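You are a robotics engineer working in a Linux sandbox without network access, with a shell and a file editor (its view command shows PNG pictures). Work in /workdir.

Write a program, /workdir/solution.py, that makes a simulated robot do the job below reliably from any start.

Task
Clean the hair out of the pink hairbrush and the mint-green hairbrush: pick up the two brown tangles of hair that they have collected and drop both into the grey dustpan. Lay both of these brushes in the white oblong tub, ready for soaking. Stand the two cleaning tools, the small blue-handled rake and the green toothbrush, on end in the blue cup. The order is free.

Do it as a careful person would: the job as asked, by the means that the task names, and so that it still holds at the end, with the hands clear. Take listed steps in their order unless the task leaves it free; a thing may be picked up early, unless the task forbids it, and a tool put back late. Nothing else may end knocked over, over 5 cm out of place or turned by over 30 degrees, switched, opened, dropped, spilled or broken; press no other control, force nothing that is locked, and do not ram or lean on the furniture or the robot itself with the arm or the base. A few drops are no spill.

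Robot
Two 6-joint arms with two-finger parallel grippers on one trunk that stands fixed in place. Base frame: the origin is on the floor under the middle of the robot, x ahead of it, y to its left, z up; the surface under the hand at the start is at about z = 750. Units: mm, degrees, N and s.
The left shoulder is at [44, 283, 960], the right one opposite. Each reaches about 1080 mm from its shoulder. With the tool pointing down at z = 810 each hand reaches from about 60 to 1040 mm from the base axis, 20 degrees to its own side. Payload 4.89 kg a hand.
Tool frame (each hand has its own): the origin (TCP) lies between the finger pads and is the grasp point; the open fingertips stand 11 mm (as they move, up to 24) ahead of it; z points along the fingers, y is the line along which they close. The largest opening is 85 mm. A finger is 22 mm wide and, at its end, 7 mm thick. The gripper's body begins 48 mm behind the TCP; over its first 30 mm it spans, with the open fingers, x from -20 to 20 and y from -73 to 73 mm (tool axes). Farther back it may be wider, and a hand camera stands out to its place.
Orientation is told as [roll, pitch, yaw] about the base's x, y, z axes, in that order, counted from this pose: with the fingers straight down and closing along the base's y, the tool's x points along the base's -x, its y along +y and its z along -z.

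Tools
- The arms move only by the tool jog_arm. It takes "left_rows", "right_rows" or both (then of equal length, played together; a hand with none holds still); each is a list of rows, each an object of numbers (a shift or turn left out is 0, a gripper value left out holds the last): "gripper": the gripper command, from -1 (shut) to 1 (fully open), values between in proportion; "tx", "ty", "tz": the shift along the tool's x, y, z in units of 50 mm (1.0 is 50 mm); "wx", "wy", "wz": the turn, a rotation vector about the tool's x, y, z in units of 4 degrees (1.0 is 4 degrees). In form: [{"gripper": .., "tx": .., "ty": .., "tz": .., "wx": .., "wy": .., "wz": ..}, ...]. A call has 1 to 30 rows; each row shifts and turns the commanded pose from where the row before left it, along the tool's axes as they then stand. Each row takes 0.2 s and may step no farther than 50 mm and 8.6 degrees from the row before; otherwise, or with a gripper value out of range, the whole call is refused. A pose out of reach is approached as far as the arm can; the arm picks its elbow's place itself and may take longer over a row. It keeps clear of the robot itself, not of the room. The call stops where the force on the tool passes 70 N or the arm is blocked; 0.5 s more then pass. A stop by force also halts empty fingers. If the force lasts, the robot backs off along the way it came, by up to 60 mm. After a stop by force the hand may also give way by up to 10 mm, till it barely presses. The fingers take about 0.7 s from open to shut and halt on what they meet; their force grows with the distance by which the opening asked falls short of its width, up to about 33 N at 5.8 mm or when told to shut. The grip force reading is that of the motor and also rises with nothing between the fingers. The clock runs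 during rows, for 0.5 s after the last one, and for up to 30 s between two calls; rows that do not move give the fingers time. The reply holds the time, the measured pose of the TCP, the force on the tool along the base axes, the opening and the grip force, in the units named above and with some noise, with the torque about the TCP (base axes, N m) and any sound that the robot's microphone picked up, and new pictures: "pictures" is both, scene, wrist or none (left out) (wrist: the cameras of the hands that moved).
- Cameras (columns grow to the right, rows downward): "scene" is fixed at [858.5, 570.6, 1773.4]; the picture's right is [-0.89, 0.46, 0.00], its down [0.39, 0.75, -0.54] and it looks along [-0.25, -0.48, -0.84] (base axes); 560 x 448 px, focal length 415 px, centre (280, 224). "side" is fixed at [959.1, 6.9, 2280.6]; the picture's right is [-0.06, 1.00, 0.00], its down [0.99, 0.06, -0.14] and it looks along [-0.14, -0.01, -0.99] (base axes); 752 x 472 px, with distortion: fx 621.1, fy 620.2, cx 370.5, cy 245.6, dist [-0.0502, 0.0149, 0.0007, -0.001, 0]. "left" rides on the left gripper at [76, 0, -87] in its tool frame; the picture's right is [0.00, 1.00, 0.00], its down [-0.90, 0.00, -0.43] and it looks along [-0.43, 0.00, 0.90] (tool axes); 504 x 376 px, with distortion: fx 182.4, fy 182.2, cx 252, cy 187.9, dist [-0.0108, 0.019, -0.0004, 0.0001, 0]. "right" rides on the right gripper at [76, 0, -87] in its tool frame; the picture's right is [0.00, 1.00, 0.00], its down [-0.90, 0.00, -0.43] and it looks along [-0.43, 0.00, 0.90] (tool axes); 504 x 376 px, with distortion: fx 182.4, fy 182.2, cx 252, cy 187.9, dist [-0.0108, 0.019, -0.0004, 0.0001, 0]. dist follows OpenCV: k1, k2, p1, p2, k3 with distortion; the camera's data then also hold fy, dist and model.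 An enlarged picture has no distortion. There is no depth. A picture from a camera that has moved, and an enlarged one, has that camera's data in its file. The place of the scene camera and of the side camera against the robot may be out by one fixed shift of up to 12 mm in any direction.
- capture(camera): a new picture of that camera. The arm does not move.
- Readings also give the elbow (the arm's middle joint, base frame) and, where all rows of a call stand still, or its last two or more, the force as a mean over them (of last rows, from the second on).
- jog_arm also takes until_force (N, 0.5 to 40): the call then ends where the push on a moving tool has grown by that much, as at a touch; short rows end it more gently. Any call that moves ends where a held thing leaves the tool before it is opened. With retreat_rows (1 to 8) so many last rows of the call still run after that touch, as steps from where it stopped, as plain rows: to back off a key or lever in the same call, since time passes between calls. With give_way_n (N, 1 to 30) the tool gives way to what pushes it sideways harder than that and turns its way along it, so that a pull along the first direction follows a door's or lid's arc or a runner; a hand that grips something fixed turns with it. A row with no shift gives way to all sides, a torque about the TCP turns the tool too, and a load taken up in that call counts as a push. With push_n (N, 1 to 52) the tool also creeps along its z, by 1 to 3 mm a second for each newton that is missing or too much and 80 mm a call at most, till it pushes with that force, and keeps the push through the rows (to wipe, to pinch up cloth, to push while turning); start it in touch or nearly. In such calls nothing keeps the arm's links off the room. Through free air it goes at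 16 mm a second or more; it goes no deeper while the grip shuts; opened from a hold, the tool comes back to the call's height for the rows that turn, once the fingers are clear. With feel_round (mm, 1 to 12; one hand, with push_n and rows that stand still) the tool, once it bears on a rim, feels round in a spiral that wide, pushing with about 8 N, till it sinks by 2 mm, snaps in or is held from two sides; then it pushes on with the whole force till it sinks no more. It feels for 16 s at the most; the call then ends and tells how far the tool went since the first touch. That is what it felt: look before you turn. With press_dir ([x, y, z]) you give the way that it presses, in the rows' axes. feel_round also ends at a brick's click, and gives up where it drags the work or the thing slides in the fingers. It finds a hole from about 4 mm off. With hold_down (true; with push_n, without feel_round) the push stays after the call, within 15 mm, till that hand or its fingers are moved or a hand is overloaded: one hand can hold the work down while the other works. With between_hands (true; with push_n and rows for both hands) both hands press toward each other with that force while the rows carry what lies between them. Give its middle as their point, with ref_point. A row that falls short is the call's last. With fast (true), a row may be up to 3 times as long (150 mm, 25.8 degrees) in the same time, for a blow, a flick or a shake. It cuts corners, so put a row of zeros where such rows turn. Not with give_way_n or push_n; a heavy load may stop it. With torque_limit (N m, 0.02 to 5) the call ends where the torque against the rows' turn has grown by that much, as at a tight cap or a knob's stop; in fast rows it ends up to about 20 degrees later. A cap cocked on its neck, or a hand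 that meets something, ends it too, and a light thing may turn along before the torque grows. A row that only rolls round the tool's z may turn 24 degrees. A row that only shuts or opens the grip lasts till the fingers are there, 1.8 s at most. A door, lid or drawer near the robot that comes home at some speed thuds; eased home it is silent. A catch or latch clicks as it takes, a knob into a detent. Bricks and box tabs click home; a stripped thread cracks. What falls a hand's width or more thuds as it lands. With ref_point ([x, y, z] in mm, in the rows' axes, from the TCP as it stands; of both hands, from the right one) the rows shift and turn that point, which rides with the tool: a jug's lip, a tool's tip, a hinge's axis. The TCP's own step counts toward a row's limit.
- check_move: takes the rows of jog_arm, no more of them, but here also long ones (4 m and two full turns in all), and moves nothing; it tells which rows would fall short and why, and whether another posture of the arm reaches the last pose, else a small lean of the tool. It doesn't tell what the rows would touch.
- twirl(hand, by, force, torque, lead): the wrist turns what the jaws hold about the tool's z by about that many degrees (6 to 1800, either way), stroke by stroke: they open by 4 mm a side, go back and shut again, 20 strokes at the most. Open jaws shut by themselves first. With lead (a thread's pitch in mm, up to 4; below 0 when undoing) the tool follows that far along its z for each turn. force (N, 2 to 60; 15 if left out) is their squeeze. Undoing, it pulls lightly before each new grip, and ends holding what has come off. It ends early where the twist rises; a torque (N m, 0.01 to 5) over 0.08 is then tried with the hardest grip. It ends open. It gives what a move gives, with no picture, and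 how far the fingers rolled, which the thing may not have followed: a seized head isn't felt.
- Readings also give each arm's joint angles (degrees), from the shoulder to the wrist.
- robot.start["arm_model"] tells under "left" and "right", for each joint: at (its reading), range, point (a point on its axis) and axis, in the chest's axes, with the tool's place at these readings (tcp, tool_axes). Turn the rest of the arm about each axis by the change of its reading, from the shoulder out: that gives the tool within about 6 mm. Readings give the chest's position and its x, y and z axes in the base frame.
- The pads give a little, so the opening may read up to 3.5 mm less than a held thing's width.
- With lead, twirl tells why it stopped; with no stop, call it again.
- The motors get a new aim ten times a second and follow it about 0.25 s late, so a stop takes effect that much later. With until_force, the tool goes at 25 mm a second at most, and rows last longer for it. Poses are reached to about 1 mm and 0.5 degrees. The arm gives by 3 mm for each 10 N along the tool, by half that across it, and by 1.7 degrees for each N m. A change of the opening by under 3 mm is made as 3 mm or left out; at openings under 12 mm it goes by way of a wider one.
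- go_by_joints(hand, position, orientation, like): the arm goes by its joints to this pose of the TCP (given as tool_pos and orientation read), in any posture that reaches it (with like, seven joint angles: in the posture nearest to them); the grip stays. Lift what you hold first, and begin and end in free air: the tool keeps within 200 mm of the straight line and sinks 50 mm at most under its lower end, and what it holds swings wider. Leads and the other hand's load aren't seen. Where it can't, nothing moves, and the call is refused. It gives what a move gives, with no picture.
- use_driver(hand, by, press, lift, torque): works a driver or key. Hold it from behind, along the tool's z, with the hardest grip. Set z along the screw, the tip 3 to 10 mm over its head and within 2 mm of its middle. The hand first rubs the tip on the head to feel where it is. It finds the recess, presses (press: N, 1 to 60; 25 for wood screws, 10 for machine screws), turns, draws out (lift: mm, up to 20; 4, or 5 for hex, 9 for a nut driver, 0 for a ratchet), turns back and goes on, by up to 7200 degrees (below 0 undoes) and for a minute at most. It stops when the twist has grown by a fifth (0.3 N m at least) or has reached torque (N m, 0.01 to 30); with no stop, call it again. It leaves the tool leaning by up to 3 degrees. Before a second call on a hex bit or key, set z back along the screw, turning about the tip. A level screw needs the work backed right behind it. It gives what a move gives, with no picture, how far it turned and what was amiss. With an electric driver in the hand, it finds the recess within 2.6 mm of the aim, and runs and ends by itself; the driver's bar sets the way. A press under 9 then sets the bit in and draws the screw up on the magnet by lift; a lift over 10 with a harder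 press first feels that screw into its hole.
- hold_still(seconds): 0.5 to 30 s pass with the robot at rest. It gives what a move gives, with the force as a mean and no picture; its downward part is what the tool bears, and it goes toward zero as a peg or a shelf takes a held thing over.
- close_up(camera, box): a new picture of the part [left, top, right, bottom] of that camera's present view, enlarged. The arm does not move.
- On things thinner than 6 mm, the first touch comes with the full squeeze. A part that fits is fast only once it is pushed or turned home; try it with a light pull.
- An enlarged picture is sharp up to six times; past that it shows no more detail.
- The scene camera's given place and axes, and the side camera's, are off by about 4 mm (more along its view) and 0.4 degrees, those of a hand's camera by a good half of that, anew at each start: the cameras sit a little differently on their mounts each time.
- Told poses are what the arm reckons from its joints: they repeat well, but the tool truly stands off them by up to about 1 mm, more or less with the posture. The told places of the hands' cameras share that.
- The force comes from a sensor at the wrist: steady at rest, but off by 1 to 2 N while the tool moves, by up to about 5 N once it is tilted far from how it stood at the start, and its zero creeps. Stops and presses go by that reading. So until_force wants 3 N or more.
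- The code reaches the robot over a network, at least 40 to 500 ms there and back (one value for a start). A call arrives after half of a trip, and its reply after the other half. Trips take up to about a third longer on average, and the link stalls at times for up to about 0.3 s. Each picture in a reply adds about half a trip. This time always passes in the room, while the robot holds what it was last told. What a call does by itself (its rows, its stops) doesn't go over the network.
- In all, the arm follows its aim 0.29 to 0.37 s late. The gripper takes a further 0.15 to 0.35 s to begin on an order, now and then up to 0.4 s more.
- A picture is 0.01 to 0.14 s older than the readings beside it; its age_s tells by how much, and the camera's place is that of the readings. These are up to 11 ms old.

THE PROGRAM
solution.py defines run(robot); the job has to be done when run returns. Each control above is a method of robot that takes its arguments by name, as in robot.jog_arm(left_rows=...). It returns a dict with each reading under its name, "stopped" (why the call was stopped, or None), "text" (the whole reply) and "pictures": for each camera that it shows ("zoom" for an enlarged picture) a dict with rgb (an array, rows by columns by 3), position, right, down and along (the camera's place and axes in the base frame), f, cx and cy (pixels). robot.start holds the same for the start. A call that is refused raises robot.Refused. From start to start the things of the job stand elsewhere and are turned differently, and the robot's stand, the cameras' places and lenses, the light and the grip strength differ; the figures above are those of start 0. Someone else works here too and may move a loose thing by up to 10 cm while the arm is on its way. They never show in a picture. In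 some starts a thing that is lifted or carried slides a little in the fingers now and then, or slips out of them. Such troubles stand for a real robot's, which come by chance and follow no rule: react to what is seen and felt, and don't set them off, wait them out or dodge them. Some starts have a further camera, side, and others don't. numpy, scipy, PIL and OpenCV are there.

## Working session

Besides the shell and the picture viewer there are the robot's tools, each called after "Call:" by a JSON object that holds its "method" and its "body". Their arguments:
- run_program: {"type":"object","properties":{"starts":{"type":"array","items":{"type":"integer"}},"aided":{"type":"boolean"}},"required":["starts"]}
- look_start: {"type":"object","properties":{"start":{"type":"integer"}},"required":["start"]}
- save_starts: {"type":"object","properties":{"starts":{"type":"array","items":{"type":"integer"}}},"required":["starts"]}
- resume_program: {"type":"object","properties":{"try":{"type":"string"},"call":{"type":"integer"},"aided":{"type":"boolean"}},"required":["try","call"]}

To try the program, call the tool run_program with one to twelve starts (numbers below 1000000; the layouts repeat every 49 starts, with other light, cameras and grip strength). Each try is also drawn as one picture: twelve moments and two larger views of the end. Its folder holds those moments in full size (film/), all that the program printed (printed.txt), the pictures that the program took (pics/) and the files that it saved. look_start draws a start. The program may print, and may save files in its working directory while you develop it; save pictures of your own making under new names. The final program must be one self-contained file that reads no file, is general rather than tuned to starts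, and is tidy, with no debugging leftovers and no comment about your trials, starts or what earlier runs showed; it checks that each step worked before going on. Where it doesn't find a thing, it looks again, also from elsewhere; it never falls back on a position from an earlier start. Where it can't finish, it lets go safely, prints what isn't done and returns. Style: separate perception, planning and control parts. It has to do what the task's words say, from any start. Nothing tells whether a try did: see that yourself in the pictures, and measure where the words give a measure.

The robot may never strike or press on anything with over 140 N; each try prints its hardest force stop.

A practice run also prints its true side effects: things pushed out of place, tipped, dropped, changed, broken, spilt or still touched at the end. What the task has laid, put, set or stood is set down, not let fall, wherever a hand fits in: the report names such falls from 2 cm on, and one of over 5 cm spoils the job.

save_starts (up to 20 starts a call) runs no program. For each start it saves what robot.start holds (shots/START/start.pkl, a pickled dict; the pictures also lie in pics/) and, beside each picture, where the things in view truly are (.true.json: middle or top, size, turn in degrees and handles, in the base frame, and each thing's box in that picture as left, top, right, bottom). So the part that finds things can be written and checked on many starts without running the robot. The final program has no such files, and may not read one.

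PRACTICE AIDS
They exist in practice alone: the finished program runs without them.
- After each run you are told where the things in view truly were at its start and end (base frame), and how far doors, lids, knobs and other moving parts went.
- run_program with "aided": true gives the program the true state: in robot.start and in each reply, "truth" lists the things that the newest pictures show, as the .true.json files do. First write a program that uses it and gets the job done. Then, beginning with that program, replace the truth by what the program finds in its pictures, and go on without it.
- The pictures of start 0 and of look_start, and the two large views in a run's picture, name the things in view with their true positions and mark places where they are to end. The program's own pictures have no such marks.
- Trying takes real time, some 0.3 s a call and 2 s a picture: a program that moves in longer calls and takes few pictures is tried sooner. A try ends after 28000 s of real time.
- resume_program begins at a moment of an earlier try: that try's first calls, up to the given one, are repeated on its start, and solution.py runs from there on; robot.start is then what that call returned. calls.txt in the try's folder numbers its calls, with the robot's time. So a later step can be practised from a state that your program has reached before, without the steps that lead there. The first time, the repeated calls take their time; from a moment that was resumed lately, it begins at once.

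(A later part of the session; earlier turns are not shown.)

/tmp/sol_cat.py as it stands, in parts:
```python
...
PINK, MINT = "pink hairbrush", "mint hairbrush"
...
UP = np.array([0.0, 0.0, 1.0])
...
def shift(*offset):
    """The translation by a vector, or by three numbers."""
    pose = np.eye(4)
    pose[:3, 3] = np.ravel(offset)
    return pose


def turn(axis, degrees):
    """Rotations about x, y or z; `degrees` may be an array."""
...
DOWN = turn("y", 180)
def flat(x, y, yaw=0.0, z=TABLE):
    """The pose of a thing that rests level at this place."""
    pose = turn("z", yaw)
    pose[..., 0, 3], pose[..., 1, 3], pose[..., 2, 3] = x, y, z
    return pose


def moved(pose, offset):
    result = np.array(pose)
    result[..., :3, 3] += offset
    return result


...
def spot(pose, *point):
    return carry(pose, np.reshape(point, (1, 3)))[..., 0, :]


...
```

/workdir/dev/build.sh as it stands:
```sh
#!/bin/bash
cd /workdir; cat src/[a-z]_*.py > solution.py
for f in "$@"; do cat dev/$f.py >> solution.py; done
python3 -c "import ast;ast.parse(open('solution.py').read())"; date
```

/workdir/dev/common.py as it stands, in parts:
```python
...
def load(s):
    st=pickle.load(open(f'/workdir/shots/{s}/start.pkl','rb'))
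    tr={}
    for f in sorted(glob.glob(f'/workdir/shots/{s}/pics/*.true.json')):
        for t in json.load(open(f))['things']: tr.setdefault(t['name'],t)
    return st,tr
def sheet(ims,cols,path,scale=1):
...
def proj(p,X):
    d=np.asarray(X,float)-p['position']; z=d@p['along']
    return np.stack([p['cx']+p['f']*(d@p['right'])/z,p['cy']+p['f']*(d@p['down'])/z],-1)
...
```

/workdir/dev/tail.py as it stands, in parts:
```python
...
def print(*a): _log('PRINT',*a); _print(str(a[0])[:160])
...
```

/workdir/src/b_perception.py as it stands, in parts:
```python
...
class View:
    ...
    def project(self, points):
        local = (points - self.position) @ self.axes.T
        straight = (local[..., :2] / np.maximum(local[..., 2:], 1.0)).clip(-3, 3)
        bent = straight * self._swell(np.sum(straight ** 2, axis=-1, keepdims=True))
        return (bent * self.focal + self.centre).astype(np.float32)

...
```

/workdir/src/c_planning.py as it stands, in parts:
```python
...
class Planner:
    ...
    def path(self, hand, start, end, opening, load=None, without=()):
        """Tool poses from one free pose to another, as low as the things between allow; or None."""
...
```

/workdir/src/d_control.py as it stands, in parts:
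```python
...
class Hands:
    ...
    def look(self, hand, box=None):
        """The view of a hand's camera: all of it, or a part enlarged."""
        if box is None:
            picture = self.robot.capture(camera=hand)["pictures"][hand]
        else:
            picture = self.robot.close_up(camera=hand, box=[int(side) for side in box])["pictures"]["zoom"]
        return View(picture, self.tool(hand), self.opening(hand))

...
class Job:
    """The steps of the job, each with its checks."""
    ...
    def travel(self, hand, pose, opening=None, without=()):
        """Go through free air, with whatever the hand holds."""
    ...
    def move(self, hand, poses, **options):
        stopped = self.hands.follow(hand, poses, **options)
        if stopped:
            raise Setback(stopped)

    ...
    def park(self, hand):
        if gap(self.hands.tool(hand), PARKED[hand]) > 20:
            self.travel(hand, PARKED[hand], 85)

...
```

Call:
{"method": "run_program", "body": {"starts": [2,4,5,11,16,17,18,19,20,21,30,33], "aided": true}}

```text
start 2: the program ran to its end; ended at 50 s after 26 calls; force stops 0; side effects: none; picture: runs/009_start2/film.png
truly, at the start (base frame, mm): round hair tangle middle [860.0, -234.0, 781.0]; dustpan middle [418.0, -332.0, 782.0], turned 1.0 degrees; long hair tangle middle [808.0, -55.0, 794.0]; pink hairbrush middle [770.0, -256.0, 764.0], turned 12.0 degrees; soaking tub top [480.0, -43.0, 753.0], turned -29.0 degrees; mint hairbrush middle [834.0, -73.0, 764.0], turned 156.0 degrees; brush-cleaning rake middle [505.0, 271.0, 757.0], turned -96.0 degrees; plastic cup middle [774.0, -378.0, 800.0], turned -80.0 degrees; old toothbrush middle [348.0, 204.0, 758.0], turned 34.0 degrees; soaking tub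 middle [480.0, -43.0, 787.0], turned -29.0 degrees
truly, at the end (base frame, mm): round hair tangle middle [845.0, -175.0, 755.0]; dustpan middle [418.0, -332.0, 782.0], turned 1.0 degrees; long hair tangle middle [759.0, -119.0, 755.0]; pink hairbrush middle [769.0, -253.0, 764.0], turned 14.0 degrees; soaking tub top [480.0, -43.0, 753.0], turned -29.0 degrees; mint hairbrush middle [829.0, -62.0, 764.0], turned -180.0 degrees; brush-cleaning rake middle [505.0, 271.0, 757.0], turned -96.0 degrees; plastic cup middle [774.0, -378.0, 800.0], turned -80.0 degrees; old toothbrush middle [348.0, 204.0, 758.0], turned 34.0 degrees; soaking tub middle [480.0, -43.0, 787.0], turned -29.0 degrees
(-8, 779.5, 4, 0, 0, 0) 1.2 ((791.0, 18), [36, -6, 86]) [-0.4, -0.4, -1.0, -1.0]
(0, 776, 0, 0, 0, 0) 1.2 ((764.0, 0), [95, 3, 76]) [-0.2, 0.0, 0.0, 0.2]

start 4: the program ran to its end; ended at 47 s after 26 calls; force stops 0; side effects: none; picture: runs/009_start4/film.png
truly, at the start (base frame, mm): round hair tangle middle [663.0, -370.0, 781.0]; dustpan middle [380.0, -12.0, 782.0], turned -90.0 degrees; long hair tangle middle [774.0, 67.0, 794.0]; pink hairbrush middle [696.0, -284.0, 764.0], turned -112.0 degrees; soaking tub top [691.0, 301.0, 753.0], turned -180.0 degrees; mint hairbrush middle [772.0, 35.0, 764.0], turned 97.0 degrees; brush-cleaning rake middle [293.0, 280.0, 757.0], turned 10.0 degrees; plastic cup middle [497.0, -251.0, 800.0], turned 128.0 degrees; old toothbrush middle [302.0, 209.0, 758.0], turned -174.0 degrees; soaking tub middle [691.0, 301.0, 787.0], turned -180.0 degrees
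truly, at the end (base frame, mm): round hair tangle middle [712.0, -385.0, 755.0]; dustpan middle [380.0, -12.0, 782.0], turned -90.0 degrees; long hair tangle middle [703.0, 90.0, 755.0]; pink hairbrush middle [700.0, -285.0, 764.0], turned -110.0 degrees; soaking tub top [691.0, 301.0, 753.0], turned -180.0 degrees; mint hairbrush middle [777.0, 35.0, 764.0], turned 97.0 degrees; brush-cleaning rake middle [293.0, 280.0, 757.0], turned 10.0 degrees; plastic cup middle [497.0, -251.0, 800.0], turned 128.0 degrees; old toothbrush middle [302.0, 209.0, 758.0], turned -174.0 degrees; sponge middle [550.0, 750.0, 766.0]
truly, parts that move: top right table drawer slides from 0 (shut) to 344 (open) mm: 0 at the start, 0 to 0 on the way, 0 at the end
(-8, 779.5, -4, 0, 0, 0) 0.6 ((764.0, 0), [37, -8, 83]) [0.6, 0.4, 0.1, 0.0]
(0, 773, 0, 0, 0, 0) 2.9 ((764.0, 0), [95, 1, 72]) [0.2, 0.2, -0.2, -0.4]

start 5: the program ran to its end; ended at 22 s after 13 calls; force stops 0; side effects: none; picture: runs/009_start5/film.png
truly, at the start (base frame, mm): round hair tangle middle [851.0, -209.0, 781.0]; dustpan middle [370.0, -288.0, 782.0], turned -62.0 degrees; long hair tangle middle [788.0, 3.0, 794.0]; pink hairbrush middle [848.0, -301.0, 764.0], turned 87.0 degrees; soaking tub top [540.0, 295.0, 753.0], turned -95.0 degrees; mint hairbrush middle [784.0, 35.0, 764.0], turned -73.0 degrees; brush-cleaning rake middle [319.0, -14.0, 757.0], turned -16.0 degrees; plastic cup middle [649.0, -323.0, 800.0], turned -9.0 degrees; old toothbrush middle [276.0, 212.0, 758.0], turned 8.0 degrees; soaking tub middle [540.0, 295.0, 787.0], turned -95.0 degrees
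truly, at the end (base frame, mm): round hair tangle middle [851.0, -209.0, 781.0]; dustpan middle [370.0, -288.0, 782.0], turned -62.0 degrees; long hair tangle middle [875.0, 34.0, 755.0]; pink hairbrush middle [848.0, -301.0, 764.0], turned 87.0 degrees; soaking tub top [540.0, 295.0, 753.0], turned -95.0 degrees; mint hairbrush middle [784.0, 35.0, 764.0], turned -73.0 degrees; brush-cleaning rake middle [319.0, -14.0, 757.0], turned -16.0 degrees; plastic cup middle [649.0, -323.0, 800.0], turned -9.0 degrees; old toothbrush middle [276.0, 212.0, 758.0], turned 8.0 degrees; soaking tub middle [540.0, 295.0, 787.0], turned -95.0 degrees
(-8, 779.5, 0, 5, 0, 0) 1.0 ((764.0, 0), [33, -1, 85]) [0.2, 0.0, -0.1, -0.3]
(90, 776, 0, 0, 0, 0) no way

start 11: the program ran to its end; ended at 23 s after 13 calls; force stops 0; side effects: none; picture: runs/009_start11/film.png
truly, at the start (base frame, mm): round hair tangle middle [959.0, -140.0, 781.0]; dustpan middle [419.0, -228.0, 782.0], turned 71.0 degrees; long hair tangle middle [823.0, -42.0, 794.0]; pink hairbrush middle [868.0, -157.0, 764.0], turned 10.0 degrees; soaking tub top [693.0, 170.0, 753.0], turned -66.0 degrees; mint hairbrush middle [792.0, -37.0, 764.0], turned 1.0 degrees; brush-cleaning rake middle [453.0, 350.0, 757.0], turned -140.0 degrees; plastic cup middle [787.0, -332.0, 800.0], turned -149.0 degrees; old toothbrush middle [330.0, 145.0, 758.0], turned 0.0 degrees; soaking tub middle [693.0, 170.0, 787.0], turned -66.0 degrees
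truly, at the end (base frame, mm): round hair tangle middle [959.0, -140.0, 781.0]; dustpan middle [419.0, -228.0, 782.0], turned 71.0 degrees; long hair tangle middle [831.0, 34.0, 755.0]; pink hairbrush middle [868.0, -157.0, 764.0], turned 10.0 degrees; soaking tub top [693.0, 170.0, 753.0], turned -66.0 degrees; mint hairbrush middle [792.0, -46.0, 764.0], turned -1.0 degrees; brush-cleaning rake middle [453.0, 350.0, 757.0], turned -140.0 degrees; plastic cup middle [787.0, -332.0, 800.0], turned -149.0 degrees; old toothbrush middle [330.0, 145.0, 758.0], turned 0.0 degrees; soaking tub middle [693.0, 170.0, 787.0], turned -66.0 degrees
truly, parts that move: top right table drawer slides from 0 (shut) to 344 (open) mm: 0 at the start, 0 to 0 on the way, 0 at the end
(-8, 779.5, 0, -4, 0, 0) 0.8 ((764.0, 0), [37, -10, 82]) [0.2, -0.1, -0.7, -0.6]
(0, 776, 0, 0, 0, -20) no way

start 16: the program ran to its end; ended at 47 s after 25 calls; force stops 0; side effects: none; picture: runs/009_start16/film.png
truly, at the start (base frame, mm): round hair tangle middle [863.0, -266.0, 781.0]; dustpan middle [500.0, -218.0, 782.0], turned -88.0 degrees; long hair tangle middle [825.0, -98.0, 794.0]; pink hairbrush middle [771.0, -269.0, 764.0], turned 1.0 degrees; soaking tub top [582.0, 121.0, 753.0], turned 74.0 degrees; mint hairbrush middle [810.0, -70.0, 764.0], turned -53.0 degrees; brush-cleaning rake middle [369.0, 322.0, 757.0], turned -70.0 degrees; plastic cup middle [986.0, -360.0, 800.0], turned 87.0 degrees; old toothbrush middle [341.0, 113.0, 758.0], turned 69.0 degrees; soaking tub middle [582.0, 121.0, 787.0], turned 74.0 degrees
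truly, at the end (base frame, mm): round hair tangle middle [857.0, -207.0, 755.0]; dustpan middle [500.0, -218.0, 782.0], turned -88.0 degrees; long hair tangle middle [886.0, -66.0, 755.0]; pink hairbrush middle [770.0, -268.0, 764.0], turned 5.0 degrees; soaking tub top [582.0, 121.0, 753.0], turned 74.0 degrees; mint hairbrush middle [809.0, -71.0, 764.0], turned -54.0 degrees; brush-cleaning rake middle [369.0, 322.0, 757.0], turned -70.0 degrees; plastic cup middle [986.0, -360.0, 800.0], turned 87.0 degrees; old toothbrush middle [341.0, 113.0, 758.0], turned 69.0 degrees; top right table drawer middle [506.0, -194.0, 619.0], slid to 0.0 (shut 0.0, open 344.0); soaking tub middle [582.0, 121.0, 787.0], turned 74.0 degrees
truly, parts that move: top right table drawer slides from 0 (shut) to 344 (open) mm: 0 at the start, 0 to 0 on the way, 0 at the end
(-8, 779.5, 0, 0, 12, 0) 0.8 ((764.0, 0), [36, -16, 82]) [0.6, 0.5, 1.1, 1.1]
(0, 776, 4, 3, 0, -10) 3.5 ((764.0, 0), [96, 4, 76]) [0.8, 0.6, 0.5, 0.5]

start 17: the program ran to its end; ended at 24 s after 13 calls; force stops 0; side effects: none; picture: runs/009_start17/film.png
truly, at the start (base frame, mm): round hair tangle middle [947.0, 22.0, 781.0]; dustpan middle [430.0, -62.0, 782.0], turned -90.0 degrees; long hair tangle middle [780.0, -74.0, 794.0]; pink hairbrush middle [949.0, -70.0, 764.0], turned 90.0 degrees; soaking tub top [753.0, 155.0, 753.0], turned 82.0 degrees; mint hairbrush middle [748.0, -70.0, 764.0], turned 5.0 degrees; brush-cleaning rake middle [346.0, 221.0, 757.0], turned -3.0 degrees; plastic cup middle [734.0, -262.0, 800.0], turned 98.0 degrees; old toothbrush middle [495.0, 251.0, 758.0], turned -47.0 degrees; soaking tub middle [753.0, 155.0, 787.0], turned 82.0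 degrees
truly, at the end (base frame, mm): round hair tangle middle [947.0, 22.0, 781.0]; dustpan middle [430.0, -62.0, 782.0], turned -90.0 degrees; long hair tangle middle [794.0, 14.0, 755.0]; pink hairbrush middle [949.0, -70.0, 764.0], turned 90.0 degrees; soaking tub top [752.0, 174.0, 753.0], turned 83.0 degrees; mint hairbrush middle [748.0, -75.0, 764.0], turned 5.0 degrees; brush-cleaning rake middle [346.0, 221.0, 757.0], turned -3.0 degrees; plastic cup middle [734.0, -262.0, 800.0], turned 98.0 degrees; old toothbrush middle [495.0, 251.0, 758.0], turned -47.0 degrees; soaking tub middle [752.0, 174.0, 787.0], turned 83.0 degrees; top right table drawer middle [456.0, -144.0, 619.0], slid to 0.0 (shut 0.0, open 344.0)
truly, parts that move: top right table drawer slides from 0 (shut) to 344 (open) mm: 0 at the start, 0 to 0 on the way, 0 at the end
(-8, 779.5, 0, 0, -12, 0) 1.2 ((764.0, 0), [39, 4, 84]) [0.4, 0.4, 0.0, 0.2]
(90, 776, 0, 0, 20, 0) no way

start 18: the program ran to its end; ended at 49 s after 26 calls; force stops 0; side effects: none; picture: runs/009_start18/film.png
truly, at the start (base frame, mm): round hair tangle middle [793.0, -269.0, 781.0]; dustpan middle [614.0, -253.0, 782.0], turned 92.0 degrees; long hair tangle middle [839.0, 66.0, 794.0]; pink hairbrush middle [859.0, -334.0, 764.0], turned 135.0 degrees; soaking tub top [937.0, 230.0, 753.0], turned -177.0 degrees; mint hairbrush middle [868.0, 55.0, 764.0], turned 170.0 degrees; brush-cleaning rake middle [596.0, 334.0, 757.0], turned -44.0 degrees; plastic cup middle [1118.0, -319.0, 800.0], turned 80.0 degrees; old toothbrush middle [500.0, 156.0, 758.0], turned -89.0 degrees
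truly, at the end (base frame, mm): round hair tangle middle [751.0, -312.0, 757.0]; dustpan middle [614.0, -253.0, 782.0], turned 92.0 degrees; long hair tangle middle [811.0, -14.0, 755.0]; pink hairbrush middle [860.0, -334.0, 764.0], turned 135.0 degrees; soaking tub top [937.0, 230.0, 753.0], turned -177.0 degrees; mint hairbrush middle [866.0, 59.0, 764.0], turned 170.0 degrees; brush-cleaning rake middle [596.0, 334.0, 757.0], turned -44.0 degrees; plastic cup middle [1118.0, -319.0, 800.0], turned 80.0 degrees; old toothbrush middle [500.0, 156.0, 758.0], turned -89.0 degrees
truly, parts that move: top right table drawer slides from 0 (shut) to 344 (open) mm: 0 at the start, 0 to 0 on the way, 0 at the end; centre table drawer slides from 0 (shut) to 344 (open) mm: 0 at the start, 0 to 0 on the way, 0 at the end; middle right table drawer slides from 0 (shut) to 344 (open) mm: 0 at the start, 0 to 0 on the way, 0 at the end
(-8, 779.5, 0, 0, 0, 20) 0.8 ((764.0, 0), [35, -4, 85]) [-0.6, -0.4, -0.7, -0.9]
(45, 778.5, 0, 0, 0, 0) 1.1 ((764.0, 0), [95, 3, 76]) [-0.3, 0.1, -0.6, -0.6]

start 19: the program ran to its end; ended at 49 s after 26 calls; force stops 0; side effects: none; picture: runs/009_start19/film.png
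truly, at the start (base frame, mm): round hair tangle middle [808.0, -234.0, 781.0]; dustpan middle [543.0, -104.0, 782.0], turned 101.0 degrees; long hair tangle middle [858.0, 87.0, 794.0]; pink hairbrush middle [899.0, -248.0, 764.0], turned 170.0 degrees; soaking tub top [938.0, 405.0, 753.0], turned 46.0 degrees; mint hairbrush middle [885.0, 72.0, 764.0], turned 162.0 degrees; brush-cleaning rake middle [558.0, 410.0, 757.0], turned 101.0 degrees; plastic cup middle [1071.0, -243.0, 800.0], turned 85.0 degrees; old toothbrush middle [480.0, 195.0, 758.0], turned 0.0 degrees
truly, at the end (base frame, mm): round hair tangle middle [789.0, -292.0, 755.0]; dustpan middle [543.0, -104.0, 782.0], turned 101.0 degrees; long hair tangle middle [820.0, 13.0, 755.0]; pink hairbrush middle [899.0, -250.0, 764.0], turned 171.0 degrees; soaking tub top [938.0, 405.0, 753.0], turned 46.0 degrees; mint hairbrush middle [887.0, 79.0, 764.0], turned 159.0 degrees; brush-cleaning rake middle [558.0, 410.0, 757.0], turned 101.0 degrees; plastic cup middle [1071.0, -243.0, 800.0], turned 85.0 degrees; old toothbrush middle [480.0, 195.0, 758.0], turned 0.0 degrees
truly, parts that move: top right table drawer slides from 0 (shut) to 344 (open) mm: 0 at the start, 0 to 0 on the way, 0 at the end; centre table drawer slides from 0 (shut) to 344 (open) mm: 0 at the start, 0 to 0 on the way, 0 at the end
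(-8, 779.5, 0, 0, 0, 10) 0.9 ((764.0, 0), [35, -4, 83]) [1.1, 0.5, -0.1, -0.2]
(0, 776, -5, 0, 0, 0) 0.9 ((764.0, 0), [94, 1, 76]) [0.3, 0.0, -0.4, -0.4]

start 20: the program ran to its end; ended at 29 s after 13 calls; force stops 0; side effects: none; picture: runs/009_start20/film.png
truly, at the start (base frame, mm): round hair tangle middle [828.0, -121.0, 781.0]; dustpan middle [413.0, -176.0, 782.0], turned -92.0 degrees; long hair tangle middle [590.0, -116.0, 794.0]; pink hairbrush middle [839.0, -213.0, 764.0], turned 96.0 degrees; soaking tub top [639.0, 321.0, 753.0], turned 105.0 degrees; mint hairbrush middle [586.0, -146.0, 764.0], turned 94.0 degrees; brush-cleaning rake middle [430.0, 279.0, 757.0], turned 176.0 degrees; plastic cup middle [707.0, -398.0, 800.0], turned 140.0 degrees; old toothbrush middle [308.0, 313.0, 758.0], turned 75.0 degrees; soaking tub middle [639.0, 321.0, 787.0], turned 105.0 degrees
truly, at the end (base frame, mm): round hair tangle middle [828.0, -121.0, 781.0]; dustpan middle [413.0, -176.0, 782.0], turned -92.0 degrees; long hair tangle middle [516.0, -102.0, 755.0]; pink hairbrush middle [839.0, -213.0, 764.0], turned 96.0 degrees; soaking tub top [639.0, 321.0, 753.0], turned 105.0 degrees; mint hairbrush middle [590.0, -146.0, 764.0], turned 93.0 degrees; brush-cleaning rake middle [430.0, 279.0, 757.0], turned 176.0 degrees; plastic cup middle [707.0, -398.0, 800.0], turned 140.0 degrees; old toothbrush middle [308.0, 313.0, 758.0], turned 75.0 degrees; top right table drawer middle [406.0, -194.0, 619.0], slid to 0.0 (shut 0.0, open 344.0)
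truly, parts that move: top right table drawer slides from 0 (shut) to 344 (open) mm: 0 at the start, 0 to 0 on the way, 0 at the end
(-25, 779.5, 0, 0, 0, 0) 0.6 ((764.0, 0), [32, -6, 84]) [-0.5, -0.5, -0.6, -0.6]
(0, 776, 0, 0, 12, 0) no way

start 21: the program ran to its end; ended at 46 s after 26 calls; force stops 0; side effects: none; picture: runs/009_start21/film.png
truly, at the start (base frame, mm): round hair tangle middle [683.0, -275.0, 781.0]; dustpan middle [418.0, -238.0, 782.0], turned 98.0 degrees; long hair tangle middle [665.0, 145.0, 794.0]; pink hairbrush middle [677.0, -367.0, 764.0], turned 85.0 degrees; soaking tub top [742.0, 264.0, 753.0], turned -1.0 degrees; mint hairbrush middle [696.0, 138.0, 764.0], turned 178.0 degrees; brush-cleaning rake middle [526.0, 264.0, 757.0], turned 139.0 degrees; plastic cup middle [906.0, -218.0, 800.0], turned -7.0 degrees; old toothbrush middle [335.0, 267.0, 758.0], turned 0.0 degrees; soaking tub middle [742.0, 264.0, 787.0], turned -1.0 degrees
truly, at the end (base frame, mm): round hair tangle middle [637.0, -284.0, 755.0]; dustpan middle [418.0, -238.0, 782.0], turned 98.0 degrees; long hair tangle middle [641.0, 70.0, 755.0]; pink hairbrush middle [677.0, -367.0, 764.0], turned 85.0 degrees; soaking tub top [742.0, 264.0, 753.0], turned -1.0 degrees; mint hairbrush middle [695.0, 141.0, 764.0], turned 177.0 degrees; brush-cleaning rake middle [526.0, 264.0, 757.0], turned 139.0 degrees; plastic cup middle [906.0, -218.0, 800.0], turned -7.0 degrees; old toothbrush middle [335.0, 267.0, 758.0], turned 0.0 degrees
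(12, 779.5, 0, 0, 0, 0) 1.2 ((764.0, 0), [34, -5, 83]) [-0.3, -0.2, -0.4, -0.3]
(90, 778.5, 0, 0, 0, 0) 0.8 ((764.0, 0), [92, 5, 83]) [0.3, 0.3, -0.2, -0.3]

start 30: the program ran to its end; ended at 52 s after 26 calls; force stops 0; side effects: none; picture: runs/009_start30/film.png
truly, at the start (base frame, mm): round hair tangle middle [817.0, -464.0, 781.0]; dustpan middle [341.0, -248.0, 782.0], turned 84.0 degrees; long hair tangle middle [860.0, -95.0, 794.0]; pink hairbrush middle [791.0, -375.0, 764.0], turned -75.0 degrees; soaking tub top [691.0, 199.0, 753.0], turned 117.0 degrees; mint hairbrush middle [843.0, -68.0, 764.0], turned -46.0 degrees; brush-cleaning rake middle [468.0, 328.0, 757.0], turned -109.0 degrees; plastic cup middle [603.0, -245.0, 800.0], turned -128.0 degrees; old toothbrush middle [387.0, 127.0, 758.0], turned -76.0 degrees
truly, at the end (base frame, mm): round hair tangle middle [875.0, -442.0, 755.0]; dustpan middle [341.0, -248.0, 782.0], turned 84.0 degrees; long hair tangle middle [935.0, -48.0, 755.0]; pink hairbrush middle [791.0, -375.0, 764.0], turned -75.0 degrees; soaking tub top [691.0, 199.0, 753.0], turned 117.0 degrees; mint hairbrush middle [851.0, -67.0, 764.0], turned -37.0 degrees; brush-cleaning rake middle [468.0, 328.0, 757.0], turned -109.0 degrees; plastic cup middle [603.0, -245.0, 800.0], turned -128.0 degrees; old toothbrush middle [387.0, 127.0, 758.0], turned -76.0 degrees; sponge middle [550.0, 650.0, 766.0]; spray bottle trigger middle [704.0, 895.0, 975.0], turned to -0.0 degrees (shut 0.0, open 20.0)
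truly, parts that move: spray bottle trigger turns from 0 (shut) to 20 (open) degrees: -0 at the start, -0 to -0 on the way, -0 at the end
(-8, 779.5, 0, 0, 0, -20) 0.8 ((790.0, 15), [35, -10, 84]) [-0.9, -0.8, -1.8, -1.9]
(0, 778.5, 4, 0, 0, 0) 1.2 ((764.0, 0), [96, 2, 77]) [0.4, 0.2, -0.1, -0.2]

start 33: the program ran to its end; ended at 25 s after 13 calls; force stops 0; side effects: none; picture: runs/009_start33/film.png
truly, at the start (base frame, mm): round hair tangle middle [1039.0, 80.0, 781.0]; dustpan middle [530.0, -12.0, 782.0], turned -90.0 degrees; long hair tangle middle [830.0, -3.0, 794.0]; pink hairbrush middle [1007.0, -6.0, 764.0], turned 69.0 degrees; soaking tub top [851.0, 380.0, 753.0], turned -35.0 degrees; mint hairbrush middle [801.0, 7.0, 764.0], turned -8.0 degrees; brush-cleaning rake middle [558.0, 411.0, 757.0], turned 132.0 degrees; plastic cup middle [742.0, -267.0, 800.0], turned -76.0 degrees; old toothbrush middle [419.0, 398.0, 758.0], turned 27.0 degrees
truly, at the end (base frame, mm): round hair tangle middle [1039.0, 80.0, 781.0]; dustpan middle [530.0, -12.0, 782.0], turned -90.0 degrees; long hair tangle middle [829.0, 85.0, 755.0]; pink hairbrush middle [1007.0, -6.0, 764.0], turned 69.0 degrees; soaking tub top [851.0, 380.0, 753.0], turned -35.0 degrees; mint hairbrush middle [798.0, -1.0, 764.0], turned -11.0 degrees; brush-cleaning rake middle [558.0, 411.0, 757.0], turned 132.0 degrees; plastic cup middle [742.0, -267.0, 800.0], turned -76.0 degrees; old toothbrush middle [419.0, 398.0, 758.0], turned 27.0 degrees; soaking tub middle [851.0, 380.0, 787.0], turned -35.0 degrees; top right table drawer middle [556.0, -94.0, 619.0], slid to 0.0 (shut 0.0, open 344.0)
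truly, parts that move: top right table drawer slides from 0 (shut) to 344 (open) mm: 0 at the start, 0 to 0 on the way, 0 at the end
(-8, 776, 0, 0, 0, 0) 1.3 ((764.0, 0), [30, -6, 82]) [-0.4, -0.3, -0.5, -0.4]
(70, 776, 0, 0, 25, 0) no way
```

```bash
cd /workdir; cat > dev/exp1.py <<'E'

def run(robot):
    import pickle
    T={t['name']:t for t in robot.start['truth']}
    j=Job(robot);H=j.hands;S=[]
    j.park('right')
    for N,side in (('old toothbrush',1),('brush-cleaning rake',1),(MINT,1)):
        B=flat(*T[N]['centre'][:2],T[N]['yaw'])
        side=np.sign(B[0,1])
        tool=B@turn('z',90*side)@shift(20,0,130)@turn('y',-50)@DOWN
        tool=B@turn('z',90*side)@shift(-40,0,105)@turn('y',-78)@DOWN
        try: j.travel('left',moved(tool,120*UP),85); j.move('left',[tool],step=20)
        except Setback as e: print(N,e); continue
        v=H.look('left');c=v.project(spot(B,0,0,8))
        p=dict(robot.close_up(camera='left',box=[int(c[0]-126),int(c[1]-94),int(c[0]+126),int(c[1]+94)])['pictures']['zoom']);p['B']=B;S.append(p)
        j.move('left',[moved(tool,120*UP)])
    pickle.dump(S,open('shots.pkl','wb'))
E
dev/build.sh exp1; python3 - <<'E'
import sys;sys.path.insert(0,'dev')
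from common import *
for s in range(35):
    st,tr=load(s);a,b,c=tr['old toothbrush'],tr['brush-cleaning rake'],tr['mint hairbrush']
    if abs(abs(a['yaw'])-90)<45 and abs(abs(b['yaw'])-90)<50: print(s,a['centre'],a['yaw'],b['centre'],b['yaw'],c['centre'],c['yaw'],tr['soaking tub'].get('top'),tr['dustpan']['centre'])
E
```

```text
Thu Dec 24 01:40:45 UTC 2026
9 [444.0, 267.0, 758.0] -90.0 [521.0, 318.0, 757.0] -92.0 [1023.0, 114.0, 764.0] 60.0 [755.0, 318.0, 753.0] [580.0, -12.0, 782.0]
12 [325.0, 54.0, 758.0] -85.0 [399.0, 309.0, 757.0] 110.0 [910.0, 26.0, 764.0] 151.0 [801.0, 389.0, 753.0] [480.0, -12.0, 782.0]
15 [685.0, 216.0, 758.0] 90.0 [505.0, 371.0, 757.0] 82.0 [966.0, 42.0, 764.0] 53.0 [787.0, 444.0, 753.0] [626.0, -112.0, 782.0]
16 [341.0, 113.0, 758.0] 69.0 [369.0, 322.0, 757.0] -70.0 [810.0, -70.0, 764.0] -53.0 [582.0, 121.0, 753.0] [500.0, -218.0, 782.0]
18 [500.0, 156.0, 758.0] -89.0 [596.0, 334.0, 757.0] -44.0 [868.0, 55.0, 764.0] 170.0 [937.0, 230.0, 753.0] [614.0, -253.0, 782.0]
23 [517.0, 317.0, 758.0] 97.0 [443.0, 360.0, 757.0] -89.0 [937.0, 140.0, 764.0] 173.0 [711.0, 431.0, 753.0] [562.0, -23.0, 782.0]
25 [434.0, 203.0, 758.0] 82.0 [558.0, 356.0, 757.0] 98.0 [952.0, 105.0, 764.0] -23.0 [771.0, 337.0, 753.0] [580.0, -12.0, 782.0]
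29 [568.0, -4.0, 758.0] 69.0 [373.0, 338.0, 757.0] 95.0 [932.0, -47.0, 764.0] 26.0 [763.0, 313.0, 753.0] [447.0, -280.0, 782.0]
30 [387.0, 127.0, 758.0] -76.0 [468.0, 328.0, 757.0] -109.0 [843.0, -68.0, 764.0] -46.0 [691.0, 199.0, 753.0] [341.0, -248.0, 782.0]
31 [329.0, -5.0, 758.0] 85.0 [508.0, 331.0, 757.0] -56.0 [1010.0, -37.0, 764.0] 88.0 [818.0, 175.0, 753.0] [504.0, -228.0, 782.0]
```

Call:
{"method": "run_program", "body": {"starts": [15], "aided": true}}

```text
start 15: the program crashed; ended at 8 s after 5 calls; force stops 0; side effects: none; picture: runs/010_start15/film.png
truly, at the start (base frame, mm): round hair tangle middle [865.0, -175.0, 781.0]; dustpan middle [626.0, -112.0, 782.0], turned 84.0 degrees; long hair tangle middle [990.0, 64.0, 794.0]; pink hairbrush middle [957.0, -168.0, 764.0], turned -177.0 degrees; soaking tub top [787.0, 444.0, 753.0], turned -15.0 degrees; mint hairbrush middle [966.0, 42.0, 764.0], turned 53.0 degrees; brush-cleaning rake middle [505.0, 371.0, 757.0], turned 82.0 degrees; plastic cup middle [1066.0, -308.0, 800.0], turned 37.0 degrees; old toothbrush middle [685.0, 216.0, 758.0], turned 90.0 degrees
truly, at the end (base frame, mm): round hair tangle middle [865.0, -175.0, 781.0]; dustpan middle [626.0, -112.0, 782.0], turned 84.0 degrees; long hair tangle middle [990.0, 64.0, 794.0]; pink hairbrush middle [957.0, -168.0, 764.0], turned -177.0 degrees; soaking tub top [787.0, 444.0, 753.0], turned -15.0 degrees; mint hairbrush middle [966.0, 42.0, 764.0], turned 53.0 degrees; brush-cleaning rake middle [505.0, 371.0, 757.0], turned 82.0 degrees; plastic cup middle [1066.0, -308.0, 800.0], turned 37.0 degrees; old toothbrush middle [685.0, 216.0, 758.0], turned 90.0 degrees; centre table drawer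 middle [656.0, 295.0, 618.0], slid to 0.0 (shut 0.0, open 344.0); soaking tub middle [787.0, 444.0, 787.0], turned -15.0 degrees; top right table drawer middle [656.0, -144.0, 619.0], slid to 0.0 (shut 0.0, open 344.0)
truly, parts that move: centre table drawer slides from 0 (shut) to 344 (open) mm: 0 at the start, 0 to 0 on the way, 0 at the end; top right table drawer slides from 0 (shut) to 344 (open) mm: 0 at the start, 0 to 0 on the way, 0 at the end
Traceback (most recent call last):
  File "solution.py", line 1381, in run
    p=dict(robot.close_up(camera='left',box=[int(c[0]-126),int(c[1]-94),int(c[0]+126),int(c[1]+94)])['pictures']['zoom']);p['B']=B;S.append(p)
           ~~~~~~~~~~~~~~^^^^^^^^^^^^^^^^^^^^^^^^^^^^^^^^^^^^^^^^^^^^^^^^^^^^^^^^^^^^^^^^^^^^^^^^^^^
Refused: -13 is not a number from 0 to 376
```

```bash
cd /workdir; python3 - <<'E'
import sys;sys.path.insert(0,'dev')
from common import *
S=pickle.load(open(glob.glob('runs/010_start15/shots.pkl')[0],'rb'));ims=[]
for p in S:
    B=p['B'];u,v=np.meshgrid(np.arange(-120,120,1/6),np.arange(55,-15,-1/6))
    X=B[:3,3]+u[...,None]*B[:3,0]+v[...,None]*B[:3,2]
    im=cv2.remap(p['rgb'],(proj(p,X)-.5).astype(np.float32),None,cv2.INTER_CUBIC).astype(float);im=np.clip(255*(im/np.percentile(im,99.5))**.7,0,255).astype(np.uint8)
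    for x in range(-110,120,10):
        for z in range(-10,55,10): cv2.circle(im,(int((x+120)*6),int((55-z)*6)),2 if x%50==0 and z==0 else 1,(255,255,0) if x or z else (255,0,0),-1)
    ims.append(im)
sheet(ims,1,'viz/s.png')
E
```

```text
Traceback (most recent call last):
  File "<stdin>", line 3, in <module>
IndexError: list index out of range
```

View /workdir/viz/s.png

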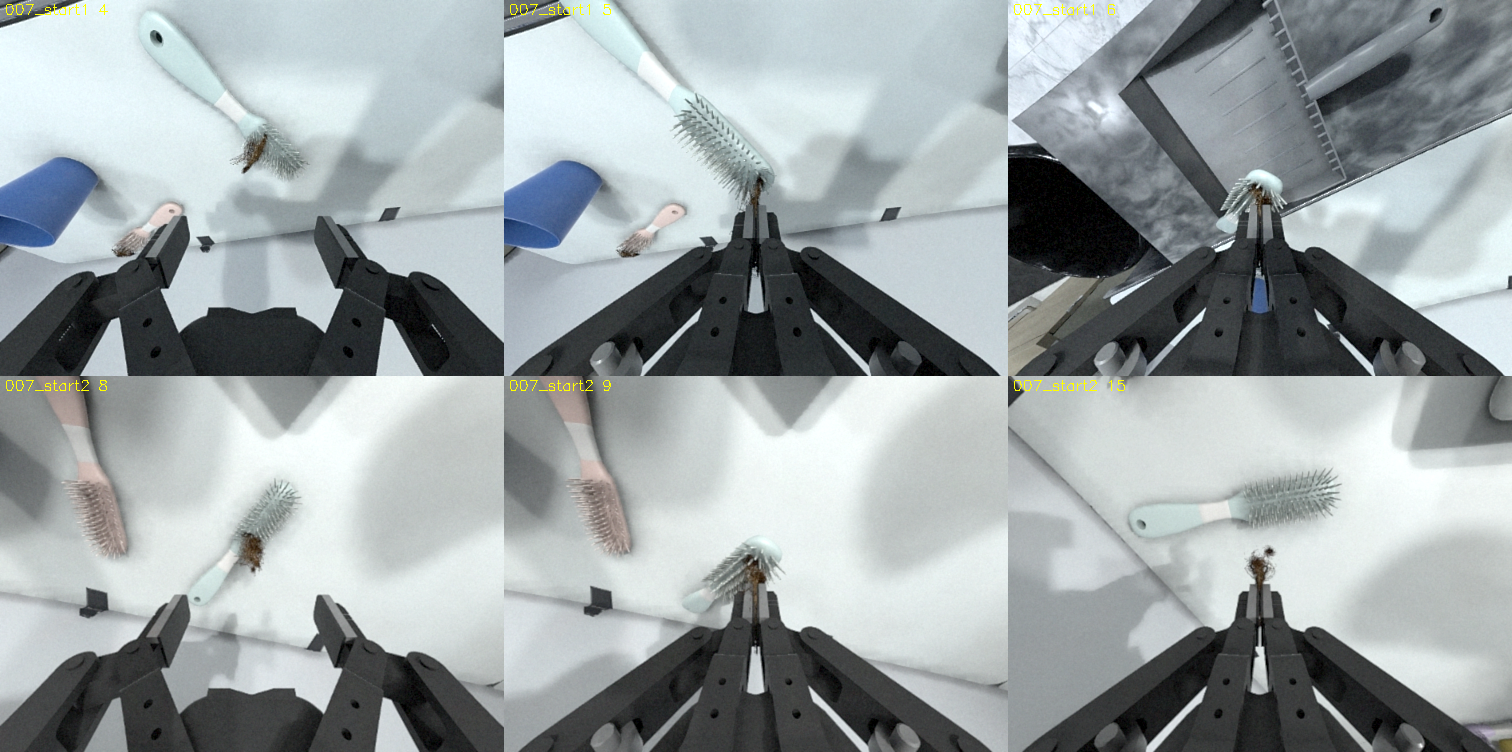

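```bash
cd /workdir; rm viz/s.png; sed -i "s/c=v.project(spot(B,0,0,8))/c=np.clip(v.project(spot(B,0,0,8)),(168,126),(336,250))/; s/c\[0\]-126/c[0]-168/; s/c\[0\]+126/c[0]+168/; s/c\[1\]-94/c[1]-125/; s/c\[1\]+94/c[1]+125/" dev/exp1.py; dev/build.sh exp1
```

```text
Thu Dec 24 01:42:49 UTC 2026
```

Call:
{"method": "run_program", "body": {"starts": [15], "aided": true}}

```text
start 15: the program ran to its end; ended at 16 s after 11 calls; force stops 0; side effects: none; picture: runs/011_start15/film.png
truly, at the start (base frame, mm): round hair tangle middle [865.0, -175.0, 781.0]; dustpan middle [626.0, -112.0, 782.0], turned 84.0 degrees; long hair tangle middle [990.0, 64.0, 794.0]; pink hairbrush middle [957.0, -168.0, 764.0], turned -177.0 degrees; soaking tub top [787.0, 444.0, 753.0], turned -15.0 degrees; mint hairbrush middle [966.0, 42.0, 764.0], turned 53.0 degrees; brush-cleaning rake middle [505.0, 371.0, 757.0], turned 82.0 degrees; plastic cup middle [1066.0, -308.0, 800.0], turned 37.0 degrees; old toothbrush middle [685.0, 216.0, 758.0], turned 90.0 degrees
truly, at the end (base frame, mm): round hair tangle middle [865.0, -175.0, 781.0]; dustpan middle [626.0, -112.0, 782.0], turned 84.0 degrees; long hair tangle middle [990.0, 64.0, 794.0]; pink hairbrush middle [957.0, -168.0, 764.0], turned -177.0 degrees; soaking tub top [794.0, 462.0, 753.0], turned -17.0 degrees; mint hairbrush middle [966.0, 42.0, 764.0], turned 53.0 degrees; brush-cleaning rake middle [505.0, 371.0, 757.0], turned 82.0 degrees; plastic cup middle [1066.0, -308.0, 800.0], turned 37.0 degrees; old toothbrush middle [685.0, 216.0, 758.0], turned 90.0 degrees
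truly, parts that move: centre table drawer slides from 0 (shut) to 344 (open) mm: 0 at the start, 0 to 0 on the way, 0 at the end; top right table drawer slides from 0 (shut) to 344 (open) mm: 0 at the start, 0 to 0 on the way, 0 at the end
brush-cleaning rake no free path
```

```bash
cd /workdir; python3 - <<'E'
import sys;sys.path.insert(0,'dev')
from common import *
S=pickle.load(open(glob.glob('runs/011_start15/shots.pkl')[0],'rb'));ims=[]
for p in S:
    B=p['B'];u,v=np.meshgrid(np.arange(-120,120,1/6),np.arange(45,-10,-1/6))
    X=B[:3,3]+u[...,None]*B[:3,0]+v[...,None]*B[:3,2]
    im=cv2.remap(p['rgb'],(proj(p,X)-.5).astype(np.float32),None,cv2.INTER_CUBIC).astype(float);im=np.clip(255*(im/np.percentile(im,99.5))**.7,0,255).astype(np.uint8)
    for x in range(-110,120,10):
        for z in range(0,45,10): cv2.circle(im,(int((x+120)*6),int((45-z)*6)),2 if x%50==0 and z==0 else 1,(255,255,0) if x or z else (255,0,0),-1)
    ims.append(im)
sheet(ims,1,'viz/s.png');print(len(ims))
E
```

```text
2
```

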